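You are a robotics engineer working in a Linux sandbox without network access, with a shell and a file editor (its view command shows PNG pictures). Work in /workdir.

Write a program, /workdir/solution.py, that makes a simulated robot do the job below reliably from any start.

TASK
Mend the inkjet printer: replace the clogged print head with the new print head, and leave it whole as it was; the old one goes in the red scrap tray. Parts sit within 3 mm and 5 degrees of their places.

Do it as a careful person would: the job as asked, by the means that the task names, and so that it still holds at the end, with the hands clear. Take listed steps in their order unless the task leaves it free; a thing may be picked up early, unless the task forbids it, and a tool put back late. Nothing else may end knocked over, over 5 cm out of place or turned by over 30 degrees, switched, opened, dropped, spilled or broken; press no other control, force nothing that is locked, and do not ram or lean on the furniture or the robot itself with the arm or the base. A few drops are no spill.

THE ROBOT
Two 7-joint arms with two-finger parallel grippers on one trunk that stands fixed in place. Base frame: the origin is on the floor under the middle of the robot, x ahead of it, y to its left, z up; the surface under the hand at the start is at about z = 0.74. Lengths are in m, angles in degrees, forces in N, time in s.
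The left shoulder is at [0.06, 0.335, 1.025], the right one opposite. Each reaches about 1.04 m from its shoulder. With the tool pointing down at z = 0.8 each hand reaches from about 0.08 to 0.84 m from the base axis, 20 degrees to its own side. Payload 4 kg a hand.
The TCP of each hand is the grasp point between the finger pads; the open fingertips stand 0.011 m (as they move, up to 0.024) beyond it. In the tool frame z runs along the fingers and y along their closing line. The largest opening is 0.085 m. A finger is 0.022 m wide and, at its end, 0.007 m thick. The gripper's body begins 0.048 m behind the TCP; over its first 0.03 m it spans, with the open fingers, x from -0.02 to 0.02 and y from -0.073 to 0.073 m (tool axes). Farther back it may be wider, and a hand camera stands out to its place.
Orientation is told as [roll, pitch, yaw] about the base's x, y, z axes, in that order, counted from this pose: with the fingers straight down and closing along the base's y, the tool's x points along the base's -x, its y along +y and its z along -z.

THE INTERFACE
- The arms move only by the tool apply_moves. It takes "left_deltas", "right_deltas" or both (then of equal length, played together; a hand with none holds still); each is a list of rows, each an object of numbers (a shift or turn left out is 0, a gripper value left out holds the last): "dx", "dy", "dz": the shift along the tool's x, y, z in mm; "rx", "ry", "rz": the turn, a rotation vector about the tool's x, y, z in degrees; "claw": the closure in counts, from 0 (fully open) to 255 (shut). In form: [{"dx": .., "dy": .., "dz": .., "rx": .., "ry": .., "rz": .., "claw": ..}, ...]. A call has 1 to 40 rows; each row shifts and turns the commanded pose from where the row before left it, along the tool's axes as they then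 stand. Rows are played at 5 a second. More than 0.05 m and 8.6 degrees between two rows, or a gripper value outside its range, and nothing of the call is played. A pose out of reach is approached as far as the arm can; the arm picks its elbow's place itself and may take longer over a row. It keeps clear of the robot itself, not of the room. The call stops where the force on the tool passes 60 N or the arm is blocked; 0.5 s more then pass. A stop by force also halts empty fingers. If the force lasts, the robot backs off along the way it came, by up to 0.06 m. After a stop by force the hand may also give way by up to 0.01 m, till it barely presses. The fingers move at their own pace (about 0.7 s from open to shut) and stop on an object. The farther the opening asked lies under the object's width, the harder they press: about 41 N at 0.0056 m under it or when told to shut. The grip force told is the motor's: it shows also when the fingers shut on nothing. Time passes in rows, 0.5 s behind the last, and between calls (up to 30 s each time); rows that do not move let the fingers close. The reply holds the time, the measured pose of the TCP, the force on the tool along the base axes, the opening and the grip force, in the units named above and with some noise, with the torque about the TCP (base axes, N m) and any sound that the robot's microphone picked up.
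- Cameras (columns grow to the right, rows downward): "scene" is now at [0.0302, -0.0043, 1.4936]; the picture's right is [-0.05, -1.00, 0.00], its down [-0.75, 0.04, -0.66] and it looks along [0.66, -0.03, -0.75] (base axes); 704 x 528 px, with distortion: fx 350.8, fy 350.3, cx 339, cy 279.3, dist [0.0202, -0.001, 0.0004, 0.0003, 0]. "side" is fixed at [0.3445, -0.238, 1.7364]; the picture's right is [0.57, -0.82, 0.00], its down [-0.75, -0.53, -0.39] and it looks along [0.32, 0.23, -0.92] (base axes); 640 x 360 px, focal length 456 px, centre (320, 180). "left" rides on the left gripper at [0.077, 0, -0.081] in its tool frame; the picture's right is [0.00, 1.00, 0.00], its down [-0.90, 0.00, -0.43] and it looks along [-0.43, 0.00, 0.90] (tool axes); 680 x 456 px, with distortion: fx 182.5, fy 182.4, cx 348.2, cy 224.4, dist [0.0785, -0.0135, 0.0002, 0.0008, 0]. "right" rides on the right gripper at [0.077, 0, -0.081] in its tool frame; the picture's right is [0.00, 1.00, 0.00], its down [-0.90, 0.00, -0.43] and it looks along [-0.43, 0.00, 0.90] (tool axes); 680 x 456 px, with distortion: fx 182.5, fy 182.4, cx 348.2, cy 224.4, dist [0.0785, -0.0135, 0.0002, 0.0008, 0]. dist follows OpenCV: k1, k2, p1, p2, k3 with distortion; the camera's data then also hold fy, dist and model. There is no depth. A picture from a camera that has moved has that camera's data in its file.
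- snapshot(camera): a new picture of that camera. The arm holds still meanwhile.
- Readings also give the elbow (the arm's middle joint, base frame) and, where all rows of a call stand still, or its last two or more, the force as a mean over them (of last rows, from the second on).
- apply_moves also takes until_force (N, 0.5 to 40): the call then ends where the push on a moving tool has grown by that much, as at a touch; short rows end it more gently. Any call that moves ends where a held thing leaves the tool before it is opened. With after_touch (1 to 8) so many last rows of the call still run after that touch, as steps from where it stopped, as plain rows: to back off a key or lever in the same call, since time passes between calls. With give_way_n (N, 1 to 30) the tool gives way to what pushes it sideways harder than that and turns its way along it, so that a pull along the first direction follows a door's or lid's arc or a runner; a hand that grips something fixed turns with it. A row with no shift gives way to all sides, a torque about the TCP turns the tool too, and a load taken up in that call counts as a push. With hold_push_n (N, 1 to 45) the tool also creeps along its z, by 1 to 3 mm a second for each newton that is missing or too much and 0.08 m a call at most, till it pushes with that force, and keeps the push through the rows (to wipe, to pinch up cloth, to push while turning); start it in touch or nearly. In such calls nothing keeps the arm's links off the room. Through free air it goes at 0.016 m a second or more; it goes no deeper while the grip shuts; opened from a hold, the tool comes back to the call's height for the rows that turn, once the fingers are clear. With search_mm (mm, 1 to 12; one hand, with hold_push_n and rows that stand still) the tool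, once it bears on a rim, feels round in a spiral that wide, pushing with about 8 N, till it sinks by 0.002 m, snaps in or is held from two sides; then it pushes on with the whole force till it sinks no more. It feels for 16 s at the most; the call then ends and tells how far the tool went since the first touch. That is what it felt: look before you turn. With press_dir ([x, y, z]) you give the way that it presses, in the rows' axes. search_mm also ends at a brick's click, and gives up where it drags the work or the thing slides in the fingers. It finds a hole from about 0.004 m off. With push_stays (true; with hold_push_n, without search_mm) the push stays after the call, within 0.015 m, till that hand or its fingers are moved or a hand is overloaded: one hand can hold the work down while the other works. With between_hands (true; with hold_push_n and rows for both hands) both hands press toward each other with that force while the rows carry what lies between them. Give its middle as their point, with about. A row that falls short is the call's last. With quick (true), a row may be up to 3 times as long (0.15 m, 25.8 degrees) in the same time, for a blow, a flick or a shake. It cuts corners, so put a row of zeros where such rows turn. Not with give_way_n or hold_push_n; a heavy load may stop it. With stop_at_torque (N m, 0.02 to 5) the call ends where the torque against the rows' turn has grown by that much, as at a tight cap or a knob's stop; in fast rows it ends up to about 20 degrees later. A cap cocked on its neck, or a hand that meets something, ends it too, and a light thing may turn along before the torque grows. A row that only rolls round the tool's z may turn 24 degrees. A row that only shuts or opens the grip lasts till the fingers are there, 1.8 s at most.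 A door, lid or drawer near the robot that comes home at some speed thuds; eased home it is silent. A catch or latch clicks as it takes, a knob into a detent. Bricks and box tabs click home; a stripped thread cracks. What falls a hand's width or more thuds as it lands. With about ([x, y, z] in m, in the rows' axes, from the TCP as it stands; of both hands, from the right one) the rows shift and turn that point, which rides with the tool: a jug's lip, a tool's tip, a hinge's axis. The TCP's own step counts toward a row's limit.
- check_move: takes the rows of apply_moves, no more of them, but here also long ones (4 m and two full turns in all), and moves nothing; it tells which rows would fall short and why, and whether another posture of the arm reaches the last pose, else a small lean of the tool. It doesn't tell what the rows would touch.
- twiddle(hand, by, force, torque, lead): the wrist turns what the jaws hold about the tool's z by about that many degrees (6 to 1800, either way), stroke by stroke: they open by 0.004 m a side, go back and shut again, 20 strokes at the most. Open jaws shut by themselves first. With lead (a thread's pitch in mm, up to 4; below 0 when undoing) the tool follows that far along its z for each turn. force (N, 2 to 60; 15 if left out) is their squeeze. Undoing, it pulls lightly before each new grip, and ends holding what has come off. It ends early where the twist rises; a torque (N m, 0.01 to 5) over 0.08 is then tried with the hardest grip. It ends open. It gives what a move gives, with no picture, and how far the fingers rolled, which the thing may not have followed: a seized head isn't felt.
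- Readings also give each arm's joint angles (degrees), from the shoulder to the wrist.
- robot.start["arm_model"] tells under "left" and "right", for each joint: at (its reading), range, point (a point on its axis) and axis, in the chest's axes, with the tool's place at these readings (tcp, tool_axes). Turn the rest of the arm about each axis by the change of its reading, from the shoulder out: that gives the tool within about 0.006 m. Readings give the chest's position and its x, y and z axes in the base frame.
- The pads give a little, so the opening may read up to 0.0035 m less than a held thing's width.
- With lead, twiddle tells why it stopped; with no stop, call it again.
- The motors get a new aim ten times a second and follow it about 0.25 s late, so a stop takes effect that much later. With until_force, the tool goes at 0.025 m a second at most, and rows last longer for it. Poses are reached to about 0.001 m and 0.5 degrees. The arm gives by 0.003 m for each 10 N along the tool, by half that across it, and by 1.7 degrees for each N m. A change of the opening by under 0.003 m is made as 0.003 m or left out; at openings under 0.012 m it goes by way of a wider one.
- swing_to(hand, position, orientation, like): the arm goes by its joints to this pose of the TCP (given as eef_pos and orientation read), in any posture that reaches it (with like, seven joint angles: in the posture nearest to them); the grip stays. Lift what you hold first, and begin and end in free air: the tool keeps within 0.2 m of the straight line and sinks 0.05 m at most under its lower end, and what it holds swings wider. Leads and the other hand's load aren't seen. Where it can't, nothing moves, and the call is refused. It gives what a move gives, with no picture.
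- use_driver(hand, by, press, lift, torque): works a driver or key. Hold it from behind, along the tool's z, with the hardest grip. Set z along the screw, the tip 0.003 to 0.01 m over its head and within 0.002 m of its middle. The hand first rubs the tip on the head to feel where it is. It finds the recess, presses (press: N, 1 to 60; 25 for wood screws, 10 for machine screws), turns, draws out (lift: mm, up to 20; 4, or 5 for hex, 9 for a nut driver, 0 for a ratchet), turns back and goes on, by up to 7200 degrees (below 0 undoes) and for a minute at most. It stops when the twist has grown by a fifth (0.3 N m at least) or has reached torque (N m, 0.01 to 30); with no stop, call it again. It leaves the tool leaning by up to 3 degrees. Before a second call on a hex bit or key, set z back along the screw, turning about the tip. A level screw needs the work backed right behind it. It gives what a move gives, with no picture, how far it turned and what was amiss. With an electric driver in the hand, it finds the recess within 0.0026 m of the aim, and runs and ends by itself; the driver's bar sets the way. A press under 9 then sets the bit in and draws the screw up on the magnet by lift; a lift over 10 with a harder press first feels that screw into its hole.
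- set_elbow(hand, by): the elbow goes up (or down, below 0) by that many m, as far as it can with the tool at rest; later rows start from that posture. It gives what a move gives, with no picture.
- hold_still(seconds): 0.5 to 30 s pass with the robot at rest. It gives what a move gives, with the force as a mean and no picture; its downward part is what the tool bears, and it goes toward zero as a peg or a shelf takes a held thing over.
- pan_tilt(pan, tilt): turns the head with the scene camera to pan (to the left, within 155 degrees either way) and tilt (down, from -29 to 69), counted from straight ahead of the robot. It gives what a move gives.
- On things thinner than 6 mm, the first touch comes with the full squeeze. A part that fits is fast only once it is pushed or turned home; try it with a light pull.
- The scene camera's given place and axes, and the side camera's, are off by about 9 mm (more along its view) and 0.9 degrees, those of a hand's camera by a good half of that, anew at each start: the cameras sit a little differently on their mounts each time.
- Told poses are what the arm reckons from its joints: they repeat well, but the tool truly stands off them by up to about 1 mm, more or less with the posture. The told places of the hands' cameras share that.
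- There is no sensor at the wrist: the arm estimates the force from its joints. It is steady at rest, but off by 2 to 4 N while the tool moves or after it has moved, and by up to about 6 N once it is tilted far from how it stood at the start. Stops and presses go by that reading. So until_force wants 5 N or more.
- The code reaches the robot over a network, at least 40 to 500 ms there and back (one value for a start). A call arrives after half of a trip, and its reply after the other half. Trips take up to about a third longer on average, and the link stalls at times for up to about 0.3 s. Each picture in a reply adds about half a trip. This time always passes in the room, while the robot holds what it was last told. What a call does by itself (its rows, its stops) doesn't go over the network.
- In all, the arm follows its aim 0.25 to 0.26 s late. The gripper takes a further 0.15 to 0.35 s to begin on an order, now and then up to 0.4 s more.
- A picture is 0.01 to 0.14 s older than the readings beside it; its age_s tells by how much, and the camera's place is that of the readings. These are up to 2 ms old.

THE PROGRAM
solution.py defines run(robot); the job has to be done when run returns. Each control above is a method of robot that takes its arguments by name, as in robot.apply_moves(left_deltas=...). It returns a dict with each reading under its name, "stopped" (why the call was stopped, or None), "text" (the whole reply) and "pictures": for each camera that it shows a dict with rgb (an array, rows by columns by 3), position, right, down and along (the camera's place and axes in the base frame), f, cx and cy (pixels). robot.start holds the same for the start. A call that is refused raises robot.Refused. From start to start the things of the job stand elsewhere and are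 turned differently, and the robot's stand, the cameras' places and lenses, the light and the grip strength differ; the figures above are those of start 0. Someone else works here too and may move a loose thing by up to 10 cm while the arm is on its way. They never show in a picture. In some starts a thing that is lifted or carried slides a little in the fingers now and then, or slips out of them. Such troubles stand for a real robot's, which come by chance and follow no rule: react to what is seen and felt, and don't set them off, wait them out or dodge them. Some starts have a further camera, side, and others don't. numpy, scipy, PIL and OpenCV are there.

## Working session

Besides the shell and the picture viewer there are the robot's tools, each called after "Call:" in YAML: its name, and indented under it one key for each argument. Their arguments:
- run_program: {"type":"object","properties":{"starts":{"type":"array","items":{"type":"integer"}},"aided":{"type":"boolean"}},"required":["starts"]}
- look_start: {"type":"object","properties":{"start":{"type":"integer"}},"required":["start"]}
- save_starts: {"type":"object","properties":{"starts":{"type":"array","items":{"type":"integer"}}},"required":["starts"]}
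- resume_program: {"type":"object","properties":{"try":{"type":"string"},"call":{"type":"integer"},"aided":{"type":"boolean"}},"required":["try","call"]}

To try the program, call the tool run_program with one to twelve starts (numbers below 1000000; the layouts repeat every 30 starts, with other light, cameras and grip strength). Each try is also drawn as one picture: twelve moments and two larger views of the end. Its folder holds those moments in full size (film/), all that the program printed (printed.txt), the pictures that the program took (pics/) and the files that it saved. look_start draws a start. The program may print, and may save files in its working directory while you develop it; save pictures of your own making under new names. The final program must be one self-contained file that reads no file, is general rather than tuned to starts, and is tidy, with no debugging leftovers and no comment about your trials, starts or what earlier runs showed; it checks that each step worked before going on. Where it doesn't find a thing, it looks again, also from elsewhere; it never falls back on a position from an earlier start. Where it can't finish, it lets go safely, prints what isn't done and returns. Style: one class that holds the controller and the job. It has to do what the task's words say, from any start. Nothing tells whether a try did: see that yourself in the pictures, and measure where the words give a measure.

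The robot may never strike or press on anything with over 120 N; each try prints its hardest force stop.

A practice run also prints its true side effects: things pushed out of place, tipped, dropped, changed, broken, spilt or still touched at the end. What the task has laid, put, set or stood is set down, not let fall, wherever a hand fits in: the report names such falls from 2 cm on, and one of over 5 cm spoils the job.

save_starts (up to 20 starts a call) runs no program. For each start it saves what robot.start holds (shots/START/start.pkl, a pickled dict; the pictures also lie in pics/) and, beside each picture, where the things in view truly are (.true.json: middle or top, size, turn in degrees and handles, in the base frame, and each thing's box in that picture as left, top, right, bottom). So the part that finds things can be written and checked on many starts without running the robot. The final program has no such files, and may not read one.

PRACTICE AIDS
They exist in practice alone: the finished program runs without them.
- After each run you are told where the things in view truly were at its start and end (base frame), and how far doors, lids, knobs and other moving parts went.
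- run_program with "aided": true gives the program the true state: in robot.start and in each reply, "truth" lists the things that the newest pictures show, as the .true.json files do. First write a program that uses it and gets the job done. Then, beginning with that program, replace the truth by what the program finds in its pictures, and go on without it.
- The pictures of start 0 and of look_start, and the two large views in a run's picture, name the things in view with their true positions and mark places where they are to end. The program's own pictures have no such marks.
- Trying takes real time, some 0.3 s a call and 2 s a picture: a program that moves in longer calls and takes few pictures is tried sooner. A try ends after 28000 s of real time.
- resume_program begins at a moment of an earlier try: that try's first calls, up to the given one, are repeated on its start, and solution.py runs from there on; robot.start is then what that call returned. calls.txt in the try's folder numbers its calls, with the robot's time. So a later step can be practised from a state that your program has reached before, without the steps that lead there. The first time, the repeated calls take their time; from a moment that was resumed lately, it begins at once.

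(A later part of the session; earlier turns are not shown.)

```bash
cd /workdir; cat dev/e7.py; cat dev/torq.py | head -60
```

```text
import numpy as np, cv2, pickle
from scipy.spatial.transform import Rotation as Rot
DOWN = np.diag([-1.0, 1.0, -1.0])
def spin(deg): return Rot.from_euler('z', deg, degrees=True).as_matrix()
def tool(yaw, rx=0., ry=0.): return spin(yaw) @ Rot.from_rotvec([rx, ry, 0], degrees=True).as_matrix() @ DOWN
def split(R):
    M = R @ DOWN; q = Rot.from_matrix(M).as_quat(); yaw = np.degrees(2*np.arctan2(q[2], q[3]))
    return np.r_[yaw, Rot.from_matrix(spin(-yaw) @ M).as_rotvec(degrees=True)[:2]]
UP=np.array([0,0,1.])
NAMES=dict(colour='colour ink cartridge',black='black ink cartridge',old='clogged print head',new='new print head',tray='red scrap tray',printer='inkjet printer')
class Job:
    def __init__(s, robot):
        s.r=robot; s.last=robot.start; s.truth={}; s.n=0; s.note(robot.start); s.aim={h:s.pose(h) for h in ('left','right')}
    def note(s, rep):
        if 'left_eef_pos' in rep: s.last=rep
        for o in rep.get('truth') or []: s.truth[o['name']]=o
        return rep
    def T(s,n): return s.truth[NAMES[n]]
    def pt(s,n,tag=''):
        o=s.T(n); print('   TRUE',tag,n,o['centre'],o['yaw'],o['tilt'])
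    def pose(s,h): return np.array(s.last[h+'_eef_pos']), Rot.from_euler('xyz',s.last[h+'_orientation'],degrees=True).as_matrix()@DOWN
    def rows(s,h,pts,step,turn=8.):
        p,R=s.aim[h]; a=split(R); sg=1 if h=='right' else -1
        j7=s.last[h+'_joint angles'][6]; sh=np.array([0.06,-0.335*sg,1.025]); out=[]
        az=lambda p,R: np.degrees(np.arctan2(*(p-0.31*R[:,2]-sh)[1::-1]))
        for q,Q in pts:
            q=np.array(q,float); Q=R if Q is None else Q; b=split(Q)
            d=(b[0]-a[0]+180)%360-180; j=j7+sg*(d-(az(q,Q)-az(p,R)))
            if abs(j)>180 and abs(d)>20: d-=sg*360*np.sign(j); j-=360*np.sign(j)
            b[0]=a[0]+d; j7=j
            n=max(1,int(np.ceil(max(np.linalg.norm(q-p)/step,(abs(d)+np.linalg.norm(b[1:]-a[1:]))/turn))))
            for i in range(1,n+1):
                N=tool(*(a+(b-a)*i/n))
                out.append(dict(zip(('dx','dy','dz','rx','ry','rz'),map(float,np.r_[R.T@(q-p)*1000/n,Rot.from_matrix(R.T@N).as_rotvec(degrees=True)])))); R=N
            p,a=q,b
        return out,(p,R)
    def go(s,h,*pts,step=0.04,claw=None,**kw):
        pts=[p if isinstance(p,tuple) else (p,None) for p in pts]
        rows,end=s.rows(h,pts,step); p0=s.aim[h][0]
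        if not kw: rows+=[{'dx':0.}]*2
        if claw is not None: rows[0]['claw']=claw
        while rows:
            s.note(s.r.apply_moves(**{h+'_deltas':rows[:40]},**kw)); rows=rows[40:]
            if s.last['stopped']: break
        p,R=s.pose(h)
        if s.last['stopped'] and len(pts)==1 and np.linalg.norm(end[0]-p0)>1e-4:
            u=(end[0]-p0)/np.linalg.norm(end[0]-p0); end=(p0+u*(u@(p-p0)),end[1])
        if np.linalg.norm(p-end[0])>0.045 or np.degrees(Rot.from_matrix(R.T@end[1]).magnitude())>5: print('RESYNC'); end=(p,R)
        s.aim[h]=end; s.show(h,'go %s'%np.round(pts[-1][0],4))
        if 'left the tool' in (s.last['stopped'] or ''): raise LookupError(h)
        return not s.last['stopped']
    def show(s,h,tag=''):
        l=s.last
        print(tag,'| t',l['t'],h[0],l[h+'_eef_pos'],l[h+'_orientation'],'F',l[h+'_force'],'w',l[h+'_gripper_width'],l[h+'_grasp_force'],'j7',l[h+'_joint angles'][6],(l['stopped'] or '')[:110],l.get('heard',''))
    def claw(s,h,c):
        s.note(s.r.apply_moves(**{h+'_deltas':[dict(claw=c)]})); s.show(h,'claw %d'%c)
    def snap(s,cam,name):
        rep=s.note(s.r.snapshot(camera=cam)); p=rep['pictures'][cam]; s.n+=1; name='%02d_%s'%(s.n,name)
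        pickle.dump(dict(p,hand=cam,rep={k:v for k,v in s.last.items() if k!='pictures'},truth=rep.get('truth')),open(name+'.pkl','wb')); cv2.imwrite(name+'.png',p['rgb'][...,::-1])
    def grasp(s,n,tilt=0,turn=0):
        o=s.T(n); c=np.array(o['centre']); y=o['yaw']
        if n in('old','new'): return c+spin(y)@[0,-0.028,0.032], tool(y+180)
        return c+UP*0.0335, tool(y+180)
    def pull(s,n):
        h='right'; g,R=s.grasp(n); cl=175 if n=='old' else 50
        s.go(h,(g+UP*0.06,R),claw=cl); s.snap(h,'above_'+n); s.pt(n,'above')
        s.go(h,g+UP*0.015); s.go(h,g,step=0.01,until_force=8); s.claw(h,255)
        for i in range(8):
            s.go(h,s.aim[h][0]+UP*0.003)
            print('      left F',s.last['left_force'])
            if 'pop' in s.last['text']: break
        else: raise SystemExit('no pop')
        s.go(h,g+UP*0.065,step=0.02); s.snap(h,'held_'+n); s.pt(n,'pulled'); s.pt('printer')
        return g
    def hold(s):
        H=np.r_[s.T('printer')['centre'][:2],0]+[-0.024,0,0]; h='left'
        lean=Rot.from_rotvec(np.radians(38)*np.array([-np.sin(np.radians(125)),np.cos(np.radians(125)),0])).as_matrix()
        R=lean@tool(35); tip=H+[-0.092,0.06,0.824+0.004]; g=tip-R[:,2]*0.024
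        s.go(h,(g+UP*0.08,R),g+UP*0.012,claw=255); s.snap('scene','hold'); s.go(h,g-UP*0.01,step=0.004,until_force=6)
        s.go(h,s.aim[h][0]-UP*0.004); s.go(h,s.aim[h][0]-UP*0.003); s.snap('right','hold')
    def put(s,h,n,g,R,cl):
        p=s.aim[h][0]; via=[]
        if h=='left':
            H=np.array(s.T('printer')['centre']); w=np.array([H[0]-0.22,H[1]+0.29,0.875]); via=[np.r_[p[:2]-[0.02,0],0.875],w]; p=w
        s.go(h,*via,(np.r_[g[:2],p[2]],R),g+UP*0.012); s.snap(h,'put_'+n); s.pt(n,'put')
        s.go(h,g-UP*0.01,step=0.004,until_force=6); s.claw(h,cl); s.go(h,g+UP*0.05); s.snap(h,'laid_'+n); s.pt(n,'laid')
    def pick(s,h,n,g,R,cl,lift):
        s.go(h,(g-R[:,2]*0.06,R),claw=cl); c=np.array(s.T(n)['centre']); s.snap(h,'above_'+n); s.pt(n,'above')
        if np.linalg.norm(c-s.T(n)['centre'])>0.004: print('MOVED'); return False
        s.go(h,g-R[:,2]*0.012); s.go(h,g,step=0.01,until_force=8); s.snap(h,'at_'+n); s.pt(n,'at')
        if np.linalg.norm(c-s.T(n)['centre'])>0.004: print('MOVED late'); s.go(h,g-R[:,2]*0.06); return False
        s.claw(h,255); s.go(h,g+UP*lift); s.snap(h,'held_'+n); s.pt(n,'lifted'); return True
    def ferry(s,n,to,z):
        h='left'
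        for k in range(3):
            o=s.T(n); c=np.array(o['centre']); y=o['yaw']; best=None
            for t in (0,90,180,270):
                for tilt in range(-40,41,5):
                    R=tool(y+t,0,tilt); tab=c+spin(y)@[0,-0.028,0.009+0.011*abs(np.sin(np.radians(tilt)))]; g=tab-R[:,2]*0.023
                    w=g-0.31*R[:,2]+UP*0.05-[0.06,0.335,1.025]; yy=(y+t+25)%360
                    cost=abs(tilt)+1000*max(0,np.linalg.norm(w)-0.705)*10+(8 if t%180 else 0)+(100 if not 25<yy<320 else 0)
                    if best is None or cost<best[0]: best=cost,t,tilt,g,R
            _,t,tilt,g,R=best; print('ferry',n,best[:3])
            s.go(h,(np.r_[g[:2]-R[:2,2]*0.12-[0.04,0],0.92],R))
            if s.pick(h,n,g,R,110 if t%180 else 160,0.055): break
        best=None
        for y2 in range(-120,100,15) if n=='new' else range(-180,180,15):
            R2=spin(y2-y)@R; g2=np.r_[to[:2],z+0.025]+spin(y2-y)@(g-c); yy=(y2+t+50)%360
            cost=abs(yy-180)*0.2+ (R2[:2,2]@(np.array([0.06,0.335])-to[:2]))*300+abs(y2+90)*0.05
            if best is None or cost<best[0]: best=cost,g2,R2,y2
        print('to',best[3])
        s.put(h,n,best[1],best[2],110 if t%180 else 160)
        s.go(h,np.r_[best[1][:2],0.93],(np.array([0.4,0.35,1.0]),tool(90)))
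    def insert(s,n,g0):
        h='right'; cl=160 if n=='new' else 30
        for k in range(3):
            g,R=s.grasp(n); s.go(h,(np.r_[g[:2],0.93],R))
            if s.pick(h,n,g,R,cl,0.04): break
        s.go(h,np.r_[g[:2],g0[2]+0.065],(g0+UP*0.065,tool(90)),g0+UP*(0.04 if n=='new' else 0.03 if n=='black' else 0.06)); s.snap(h,'over_'+n); s.pt(n,'over')
        s.go(h,g0-UP*0.004,step=0.004,until_force=8); s.snap(h,'touch_'+n); s.pt(n,'touch')
        for i in range(9):
            s.go(h,s.aim[h][0]-UP*0.002)
            if 'click' in s.last['text'] or s.last[h+'_force'][2]>42: break
        s.snap(h,'in_'+n); s.pt(n,'pressed')
        s.go(h,s.pose(h)[0]+UP*0.002); s.claw(h,175 if n=='new' else 50); s.go(h,g0+UP*0.06); s.snap(h,'done_'+n); s.pt(n,'done')

class Job2(Job):
    def F(s,h): return np.array(s.last[h+'_force'])
    def press(s):
        R=s.aim['left'][1]
        s.note(s.r.apply_moves(left_deltas=[{'dx':0.}]*5,hold_push_n=18,press_dir=[float(v) for v in R.T@-UP],push_stays=True)); s.show('left','PRESS'); print(s.last['text'][:300])
    def strain(s,dz,word,limit):
        h='right'; f0=s.f0
        for i in range(18):
            f=s.F(h)-f0; s.go(h,s.aim[h][0]+np.r_[np.clip(f[:2]*0.00015,-.001,.001)+[0.07*dz,0],dz])
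            if word in s.last['text']: print('   ',word.upper(),'after',round(f[2],1),'left F',s.last['left_force'],s.last['left_eef_pos']); return True
            if abs(s.F(h)[2])>limit: break
        print('    NO',word); return False
    def pull(s,n):
        h='right'; g,R=s.grasp(n); cl=175 if n=='old' else 50; s.cur=n
        s.go(h,(g+UP*0.06,R),claw=cl); s.snap(h,'above_'+n); s.pt(n,'above')
        s.go(h,g+UP*0.015); s.go(h,g,step=0.01,until_force=8); s.f0=s.F(h); s.claw(h,255); s.press()
        if not s.strain(0.003,'pop',50): raise SystemExit
        s.go(h,g+UP*0.062,step=0.02); s.snap(h,'held_'+n); s.pt(n,'pulled'); s.pt('printer')
        return g
    def insert(s,n):
        h='right'; cl=160 if n=='new' else 30; s.cur=n
        for k in range(3):
            g,R=s.grasp(n); s.go(h,(np.r_[g[:2],0.93],R))
            if s.pick(h,n,g,R,cl,0.04): break
        g0=np.r_[s.T('printer')['centre'][:2],0]+[-0.024,0,0]+dict(new=[-.028,0,.867],black=[.005,.016,.8835],colour=[.005,-.011,.8835])[n]
        s.go(h,np.r_[g[:2],g0[2]+0.065],(g0+UP*0.065,tool(90)),g0+UP*(0.045 if n=='new' else 0.04 if n=='black' else 0.06)); s.snap(h,'over_'+n); s.pt(n,'over')
        e=np.array(s.T(n)['centre'])-s.aim[h][0]; g0[1]-=e[1]; s.go(h,np.r_[g0[:2],s.aim[h][0][2]])
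        s.go(h,g0-UP*0.004,step=0.004,until_force=8); s.f0=s.F(h)
        s.strain(-0.003,'snap',50)
        s.snap(h,'in_'+n); s.pt(n,'pressed')
        s.go(h,s.pose(h)[0]+UP*0.001); s.claw(h,175 if n=='new' else 50); s.go(h,g0+UP*0.06); s.snap(h,'done_'+n); s.pt(n,'done'); s.pt('printer')
    def survey(s,h,c,tag):
        s.claw(h,0)
        for y in (90,170,250):
            s.go(h,(np.r_[c[:2],0.95]-tool(y)[:,0]*0.02,tool(y))); s.snap(h,tag)

def lean(az,t): return Rot.from_rotvec(np.radians(t)*np.array([-np.sin(np.radians(az)),np.cos(np.radians(az)),0])).as_matrix()
def run(robot):
    s=Job2(robot); h='right'; H=np.array(s.T('old')['centre']); H[2]=0
    rng=np.random.default_rng(int(abs(s.last['left_eef_pos'][0])*1e4))
    s.go('left',(np.array([0.4,0.4,1.0]),tool(90))); s.go(h,(np.array([0.35,-0.5,1.0]),tool(90))); s.snap('scene','scene')
    sh=np.array([0.06,-0.335,0]); u=sh-H; a=np.clip(np.arctan2(-u[1],-u[0])*1.6,0,np.radians(42)); u=-np.array([np.cos(a),np.sin(a),0])
    t=next(t for t in np.arange(0,.3,.005) if np.linalg.norm(H+u*t+[.005,.016,0]-sh)<0.53)
    g=H+[-0.092,-0.116*np.tan(a),0.824+0.006]
    s.go(h,(g+UP*0.12,tool(90)),claw=120); s.snap(h,'ledge'); s.go(h,g+UP*0.03); s.go(h,g,step=0.01,until_force=8); s.snap(h,'atledge'); s.claw(h,255)
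    for k in range(4): s.go(h,g+u*t*(k+1)/4,step=0.01)
    s.claw(h,120); s.go(h,s.aim[h][0]+UP*0.12); s.snap(h,'dragged'); s.pt('printer'); print('WANT',H+u*t+[.024,0,0])
    H=np.array(s.T('printer')['centre'])-[.024,0,0]; H[2]=0; s.claw(h,0)
    for y,d,ry in ((90,(0,-.02,.98),0),(180,(-.03,0,.95),0),(250,(0,0,.95),0),(135,(0,.03,.94),-25)):
        s.go(h,(H+d,tool(y,0,ry))); s.snap(h,'cal')
    s.go(h,(np.r_[H[:2],.95],tool(90)))
    print(s.last['right_elbow']); s.note(robot.set_elbow(hand=h,by=-0.1)); s.show(h,'ELBOW'); print(s.last['right_elbow'],s.last['right_joint angles'],s.last['text'][-300:])
    for i,n in enumerate(('colour','black','old')):
        s.go('left',(np.array([0.4,0.2,1.0]),tool(60))); s.hold()
        try:
            s.pull(n); print('ELB',s.last['right_elbow'],s.last['right_joint angles'])
            s.go('left',s.aim['left'][0]+UP*0.1,(np.array([0.4,0.35,1.0]),tool(90)))
            if SHOW:
                c=np.array([0.40,-0.08,0.98]); R=lean(90,60)@tool(90); s.go('left',(c+[0,0.085,-0.02],R),claw=0)
                s.go(h,c+[0,-0.03,0])
                for y in (90,150,210,270,330):
                    s.go(h,(c+[0,-0.03,0],lean(-90,35)@tool(y))); s.snap('left','show_'+n)
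                s.go('left',(np.array([0.4,0.35,1.0]),tool(90)))
                s.go(h,(c+[0,-0.03,0],tool(180)),(np.r_[H[:2],0.95],tool(90)))
            if n=='old' or rng.random()<0.5:
                q=H+[rng.uniform(-0.09,-0.03),rng.uniform(-0.12,0.12)*(n!='old'),0.94 if n!='old' else 0.92]; R=tool(90)
            else:
                q=H+[-0.17,(-0.12,0.1)[i],0.94]; R=tool(90+rng.uniform(-30,30),rng.uniform(-40,40),rng.uniform(-20,20))
            s.go(h,(q,R))
            try: s.go(h,q+[-0.03,0,0],step=0.02,claw=0)
            except LookupError: pass
        except LookupError as e: print('NATURAL DROP')
        p=s.pose(h)[0]; s.go(h,(np.r_[p[:2],0.98],tool(90))); s.snap(h,'drop_'+n); s.pt(n,'dropped')
        s.go('left',np.r_[s.pose('left')[0][:2],1.0],(np.array([0.4,0.35,1.0]),tool(90)))
        c=np.array(s.T(n)['centre']); s.claw(h,0)
        for y in (90,170,250):
            s.go(h,(np.r_[c[:2],0.93 if c[2]>0.785 else 0.9]-tool(y)[:,0]*0.02,tool(y))); s.snap(h,'drop_'+n)
        s.go(h,s.aim[h][0]+UP*0.05,(np.array([0.35,-0.5,1.0]),tool(90))); s.snap('scene','drop_'+n)
        s.go(h,(np.r_[H[:2],.97],tool(90)))
SHOW=True
import pickle,glob,numpy as np,sys
from scipy.spatial.transform import Rotation as Rot
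def fk(m,q):
    P=np.array(m['point'],float);A=np.array(m['axis'],float);t=np.array(m['tcp'],float);T=np.array(m['tool_axes'],float).T
    for i in range(7):
        R=Rot.from_rotvec(A[i]/np.linalg.norm(A[i])*np.radians(q[i]-m['at'][i])).as_matrix(); c=P[i].copy()
        P[i:]=(P[i:]-c)@R.T+c; A[i:]=A[i:]@R.T; t=R@(t-c)+c; T=R@T
    return P,A,t,T
M=[1.377,1.1636,1.1636,0.93,0.678,0.678,1.5]
def torques(m,q):
    P,A,t,T=fk(m,q); E=np.vstack([P,t]); C=(E[:-1]+E[1:])/2; C[6]=P[6]*0.8+t*0.2
    g=np.array([sum(A[i]@np.cross(C[k]-P[i],[0,0,-9.81*M[k]]) for k in range(i,7)) for i in range(7)])
    l=np.array([A[i]@np.cross(t-P[i],[0,0,-1]) for i in range(7)])
    return g,l
if __name__=='__main__':
  for d in ['009_start1','009_start2']+['010_start%d'%n for n in range(3,9)]:
    n=int(d.split('start')[1]); m=pickle.load(open(f'shots/{n}/start.pkl','rb'))['arm_model']['right']
    for f in sorted(glob.glob(f'runs/{d}/*above_[cbo]*.pkl'))[:3]:
        r=pickle.load(open(f,'rb'))['rep']; q=r['right_joint angles']; g,l=torques(m,q)
        print(f[5:],q,'\n    g',g.round(1),'lever',l.round(2),'F39',((39-abs(g))/np.maximum(abs(l),1e-3))[[1,2,3]].round(0))
```

View /workdir/start0/pics/000_scene.png

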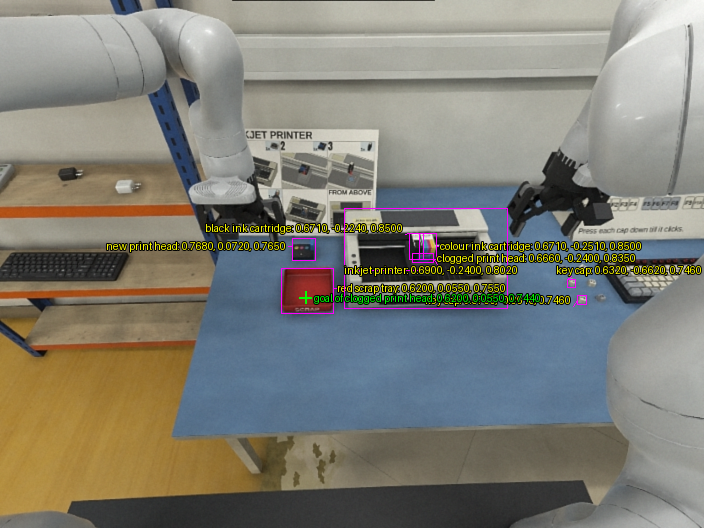

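```bash
cd /workdir; ls runs/011_start18 runs/010_start3 runs/008_start0; cat shots/0/pics/000_scene.true.json | head -c 3500; ls shots/0/pics
```

```text
runs/008_start0:
01_v.pkl
01_v.png
02_v.pkl
02_v.png
03_v.pkl
03_v.png
04_v.pkl
04_v.png
05_v.pkl
05_v.png
06_v.pkl
06_v.png
07_v.pkl
07_v.png
08_v.pkl
08_v.png
09_v.pkl
09_v.png
10_v.pkl
10_v.png
11_v.pkl
11_v.png
12_v.pkl
12_v.png
13_v.pkl
13_v.png
14_v.pkl
14_v.png
15_v.pkl
15_v.png
16_v.pkl
16_v.png
calls.txt
film
film.png
pics
printed.txt
solution.py

runs/010_start3:
01_scene.pkl
01_scene.png
02_cal.pkl
02_cal.png
03_cal.pkl
03_cal.png
04_cal.pkl
04_cal.png
05_cal.pkl
05_cal.png
06_hold.pkl
06_hold.png
07_hold.pkl
07_hold.png
08_above_colour.pkl
08_above_colour.png
09_held_colour.pkl
09_held_colour.png
10_put_colour.pkl
10_put_colour.png
11_laid_colour.pkl
11_laid_colour.png
12_above_black.pkl
12_above_black.png
13_held_black.pkl
13_held_black.png
14_put_black.pkl
14_put_black.png
15_laid_black.pkl
15_laid_black.png
16_above_old.pkl
16_above_old.png
17_held_old.pkl
17_held_old.png
18_put_old.pkl
18_put_old.png
19_laid_old.pkl
19_laid_old.png
20_scene.pkl
20_scene.png
21_above_old.pkl
21_above_old.png
22_at_old.pkl
22_at_old.png
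23_held_old.pkl
23_held_old.png
24_drop.pkl
24_drop.png
25_drop.pkl
25_drop.png
26_drop.pkl
26_drop.png
27_drop.pkl
27_drop.png
28_drop.pkl
28_drop.png
calls.txt
film
film.png
pics
printed.txt
solution.py

runs/011_start18:
01_scene.pkl
01_scene.png
02_ledge.pkl
02_ledge.png
03_atledge.pkl
03_atledge.png
04_dragged.pkl
04_dragged.png
05_cal.pkl
05_cal.png
06_cal.pkl
06_cal.png
07_cal.pkl
07_cal.png
08_cal.pkl
08_cal.png
09_hold.pkl
09_hold.png
10_hold.pkl
10_hold.png
11_above_colour.pkl
11_above_colour.png
12_held_colour.pkl
12_held_colour.png
13_show_colour.pkl
13_show_colour.png
14_show_colour.pkl
14_show_colour.png
15_show_colour.pkl
15_show_colour.png
16_show_colour.pkl
16_show_colour.png
17_show_colour.pkl
17_show_colour.png
18_drop_colour.pkl
18_drop_colour.png
19_drop_colour.pkl
19_drop_colour.png
20_drop_colour.pkl
20_drop_colour.png
21_drop_colour.pkl
21_drop_colour.png
22_drop_colour.pkl
22_drop_colour.png
23_hold.pkl
23_hold.png
24_hold.pkl
24_hold.png
25_above_black.pkl
25_above_black.png
26_held_black.pkl
26_held_black.png
27_show_black.pkl
27_show_black.png
28_show_black.pkl
28_show_black.png
29_show_black.pkl
29_show_black.png
30_show_black.pkl
30_show_black.png
31_show_black.pkl
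31_show_black.png
32_drop_black.pkl
32_drop_black.png
33_drop_black.pkl
33_drop_black.png
34_drop_black.pkl
34_drop_black.png
35_drop_black.pkl
35_drop_black.png
36_drop_black.pkl
36_drop_black.png
37_hold.pkl
37_hold.png
38_hold.pkl
38_hold.png
39_above_old.pkl
39_above_old.png
40_held_old.pkl
40_held_old.png
41_show_old.pkl
41_show_old.png
42_show_old.pkl
42_show_old.png
43_show_old.pkl
43_show_old.png
44_show_old.pkl
44_show_old.png
45_show_old.pkl
45_show_old.png
46_drop_old.pkl
46_drop_old.png
47_drop_old.pkl
47_drop_old.png
48_drop_old.pkl
48_drop_old.png
49_drop_old.pkl
49_drop_old.png
50_drop_old.pkl
50_drop_old.png
calls.txt
film
film.png
pics
printed.txt
solution.py
{"time_s": 0.0, "things": [{"name": "new print head", "centre": [0.768, 0.072, 0.765], "size": [0.053, 0.064, 0.05], "yaw": -1.0, "tilt": 0, "foot_top_z": [0.74, 0.79], "box": [292, 238, 315, 260]}, {"name": "black ink cartridge", "centre": [0.671, -0.224, 0.85], "size": [0.021, 0.053, 0.052], "yaw": -90.0, "tilt": 0, "foot_top_z": [0.824, 0.876], "box": [409, 233, 423, 259]}, {"name": "colour ink cartridge", "centre": [0.671, -0.251, 0.85], "size": [0.031, 0.053, 0.052], "yaw": -90.0, "tilt": 0, "foot_top_z": [0.824, 0.876], "box": [419, 233, 436, 259]}, {"name": "clogged print head", "centre": [0.666, -0.24, 0.835], "size": [0.053, 0.064, 0.05], "yaw": -90.0, "tilt": 0, "foot_top_z": [0.81, 0.86], "box": [412, 253, 433, 262]}, {"name": "scrap tray", "top": [0.62, 0.055, 0.744], "size": [0.124, 0.124], "yaw": -90.0}, {"name": "red scrap tray", "centre": [0.62, 0.055, 0.755], "size": [0.13, 0.13, 0.03], "yaw": -90.0, "tilt": 0, "foot_top_z": [0.74, 0.77], "box": [281, 268, 333, 313]}, {"name": "inkjet printer", "centre": [0.69, -0.24, 0.802], "size": [0.38, 0.25, 0.125], "yaw": -90.0, "tilt": 0, "foot_top_z":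 [0.74, 0.865], "box": [344, 208, 507, 308]}, {"name": "key cap", "centre": [0.573, -0.661, 0.746], "size": [0.018, 0.018, 0.012], "yaw": -116.0, "tilt": 0, "foot_top_z": [0.74, 0.751], "box": [577, 295, 586, 304]}, {"name": "key cap", "centre": [0.632, -0.662, 0.746], "size": [0.018, 0.018, 0.012], "yaw": -125.0, "tilt": 0, "foot_top_z": [0.74, 0.751], "box": [567, 279, 575, 287]}]}000_left.json
000_left.png
000_left.true.json
000_right.json
000_right.png
000_right.true.json
000_scene.json
000_scene.png
000_scene.true.json
000_side.json
000_side.png
000_side.true.json
```

```bash
cd /workdir; cat dev/mont.py; python3 dev/mont.py pics/m.png 2 1.0 - runs/011_start18/0{2,5,6,8}_*.png
```

```text
import sys,cv2,numpy as np
# usage: mont.py out cols scale x0,y0,x1,y1 files...
out,cols,sc,box=sys.argv[1],int(sys.argv[2]),float(sys.argv[3]),sys.argv[4]
ims=[]
for f in sys.argv[5:]:
    im=cv2.imread(f)
    if box!='-':
        x0,y0,x1,y1=map(int,box.split(',')); im=im[y0:y1,x0:x1]
    im=cv2.resize(im,None,fx=sc,fy=sc,interpolation=cv2.INTER_CUBIC if sc>=1 else cv2.INTER_AREA)
    cv2.putText(im,'/'.join(f.split('/')[-2:])[-40:],(3,14),0,0.5,(0,255,0),1)
    ims.append(im)
h=max(i.shape[0] for i in ims);w=max(i.shape[1] for i in ims)
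ims=[cv2.copyMakeBorder(i,0,h-i.shape[0],0,w-i.shape[1],0) for i in ims]
while len(ims)%cols: ims.append(ims[0]*0)
cv2.imwrite(out,np.vstack([np.hstack(ims[i:i+cols]) for i in range(0,len(ims),cols)]))
```

View /workdir/pics/m.png

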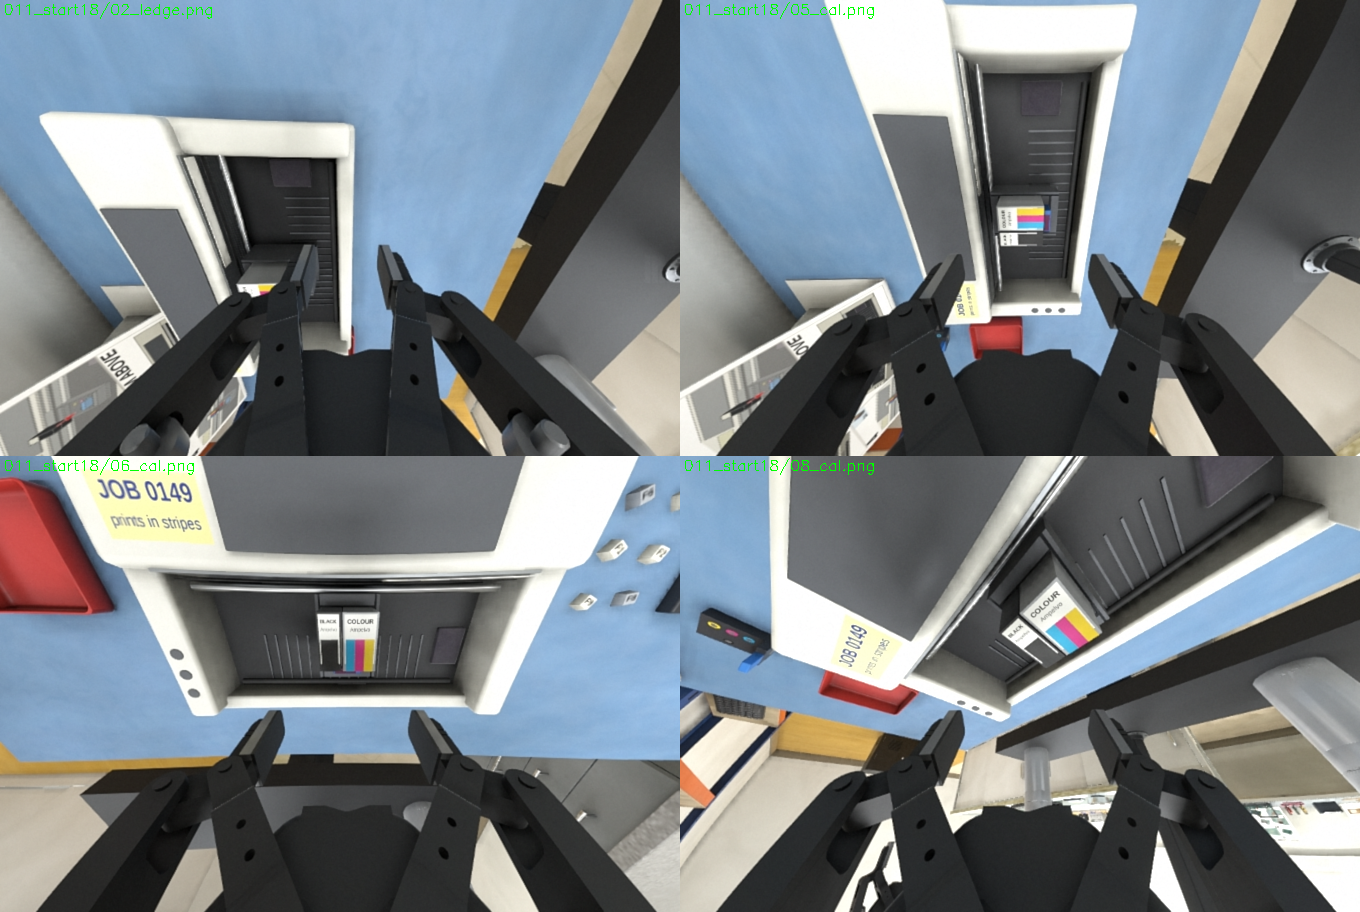

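```bash
cd /workdir; python3 dev/mont.py pics/m.png 6 0.42 - $(for i in $(seq 0 29); do echo shots/$i/pics/000_scene.png; done)
```

```text
(no output)
```

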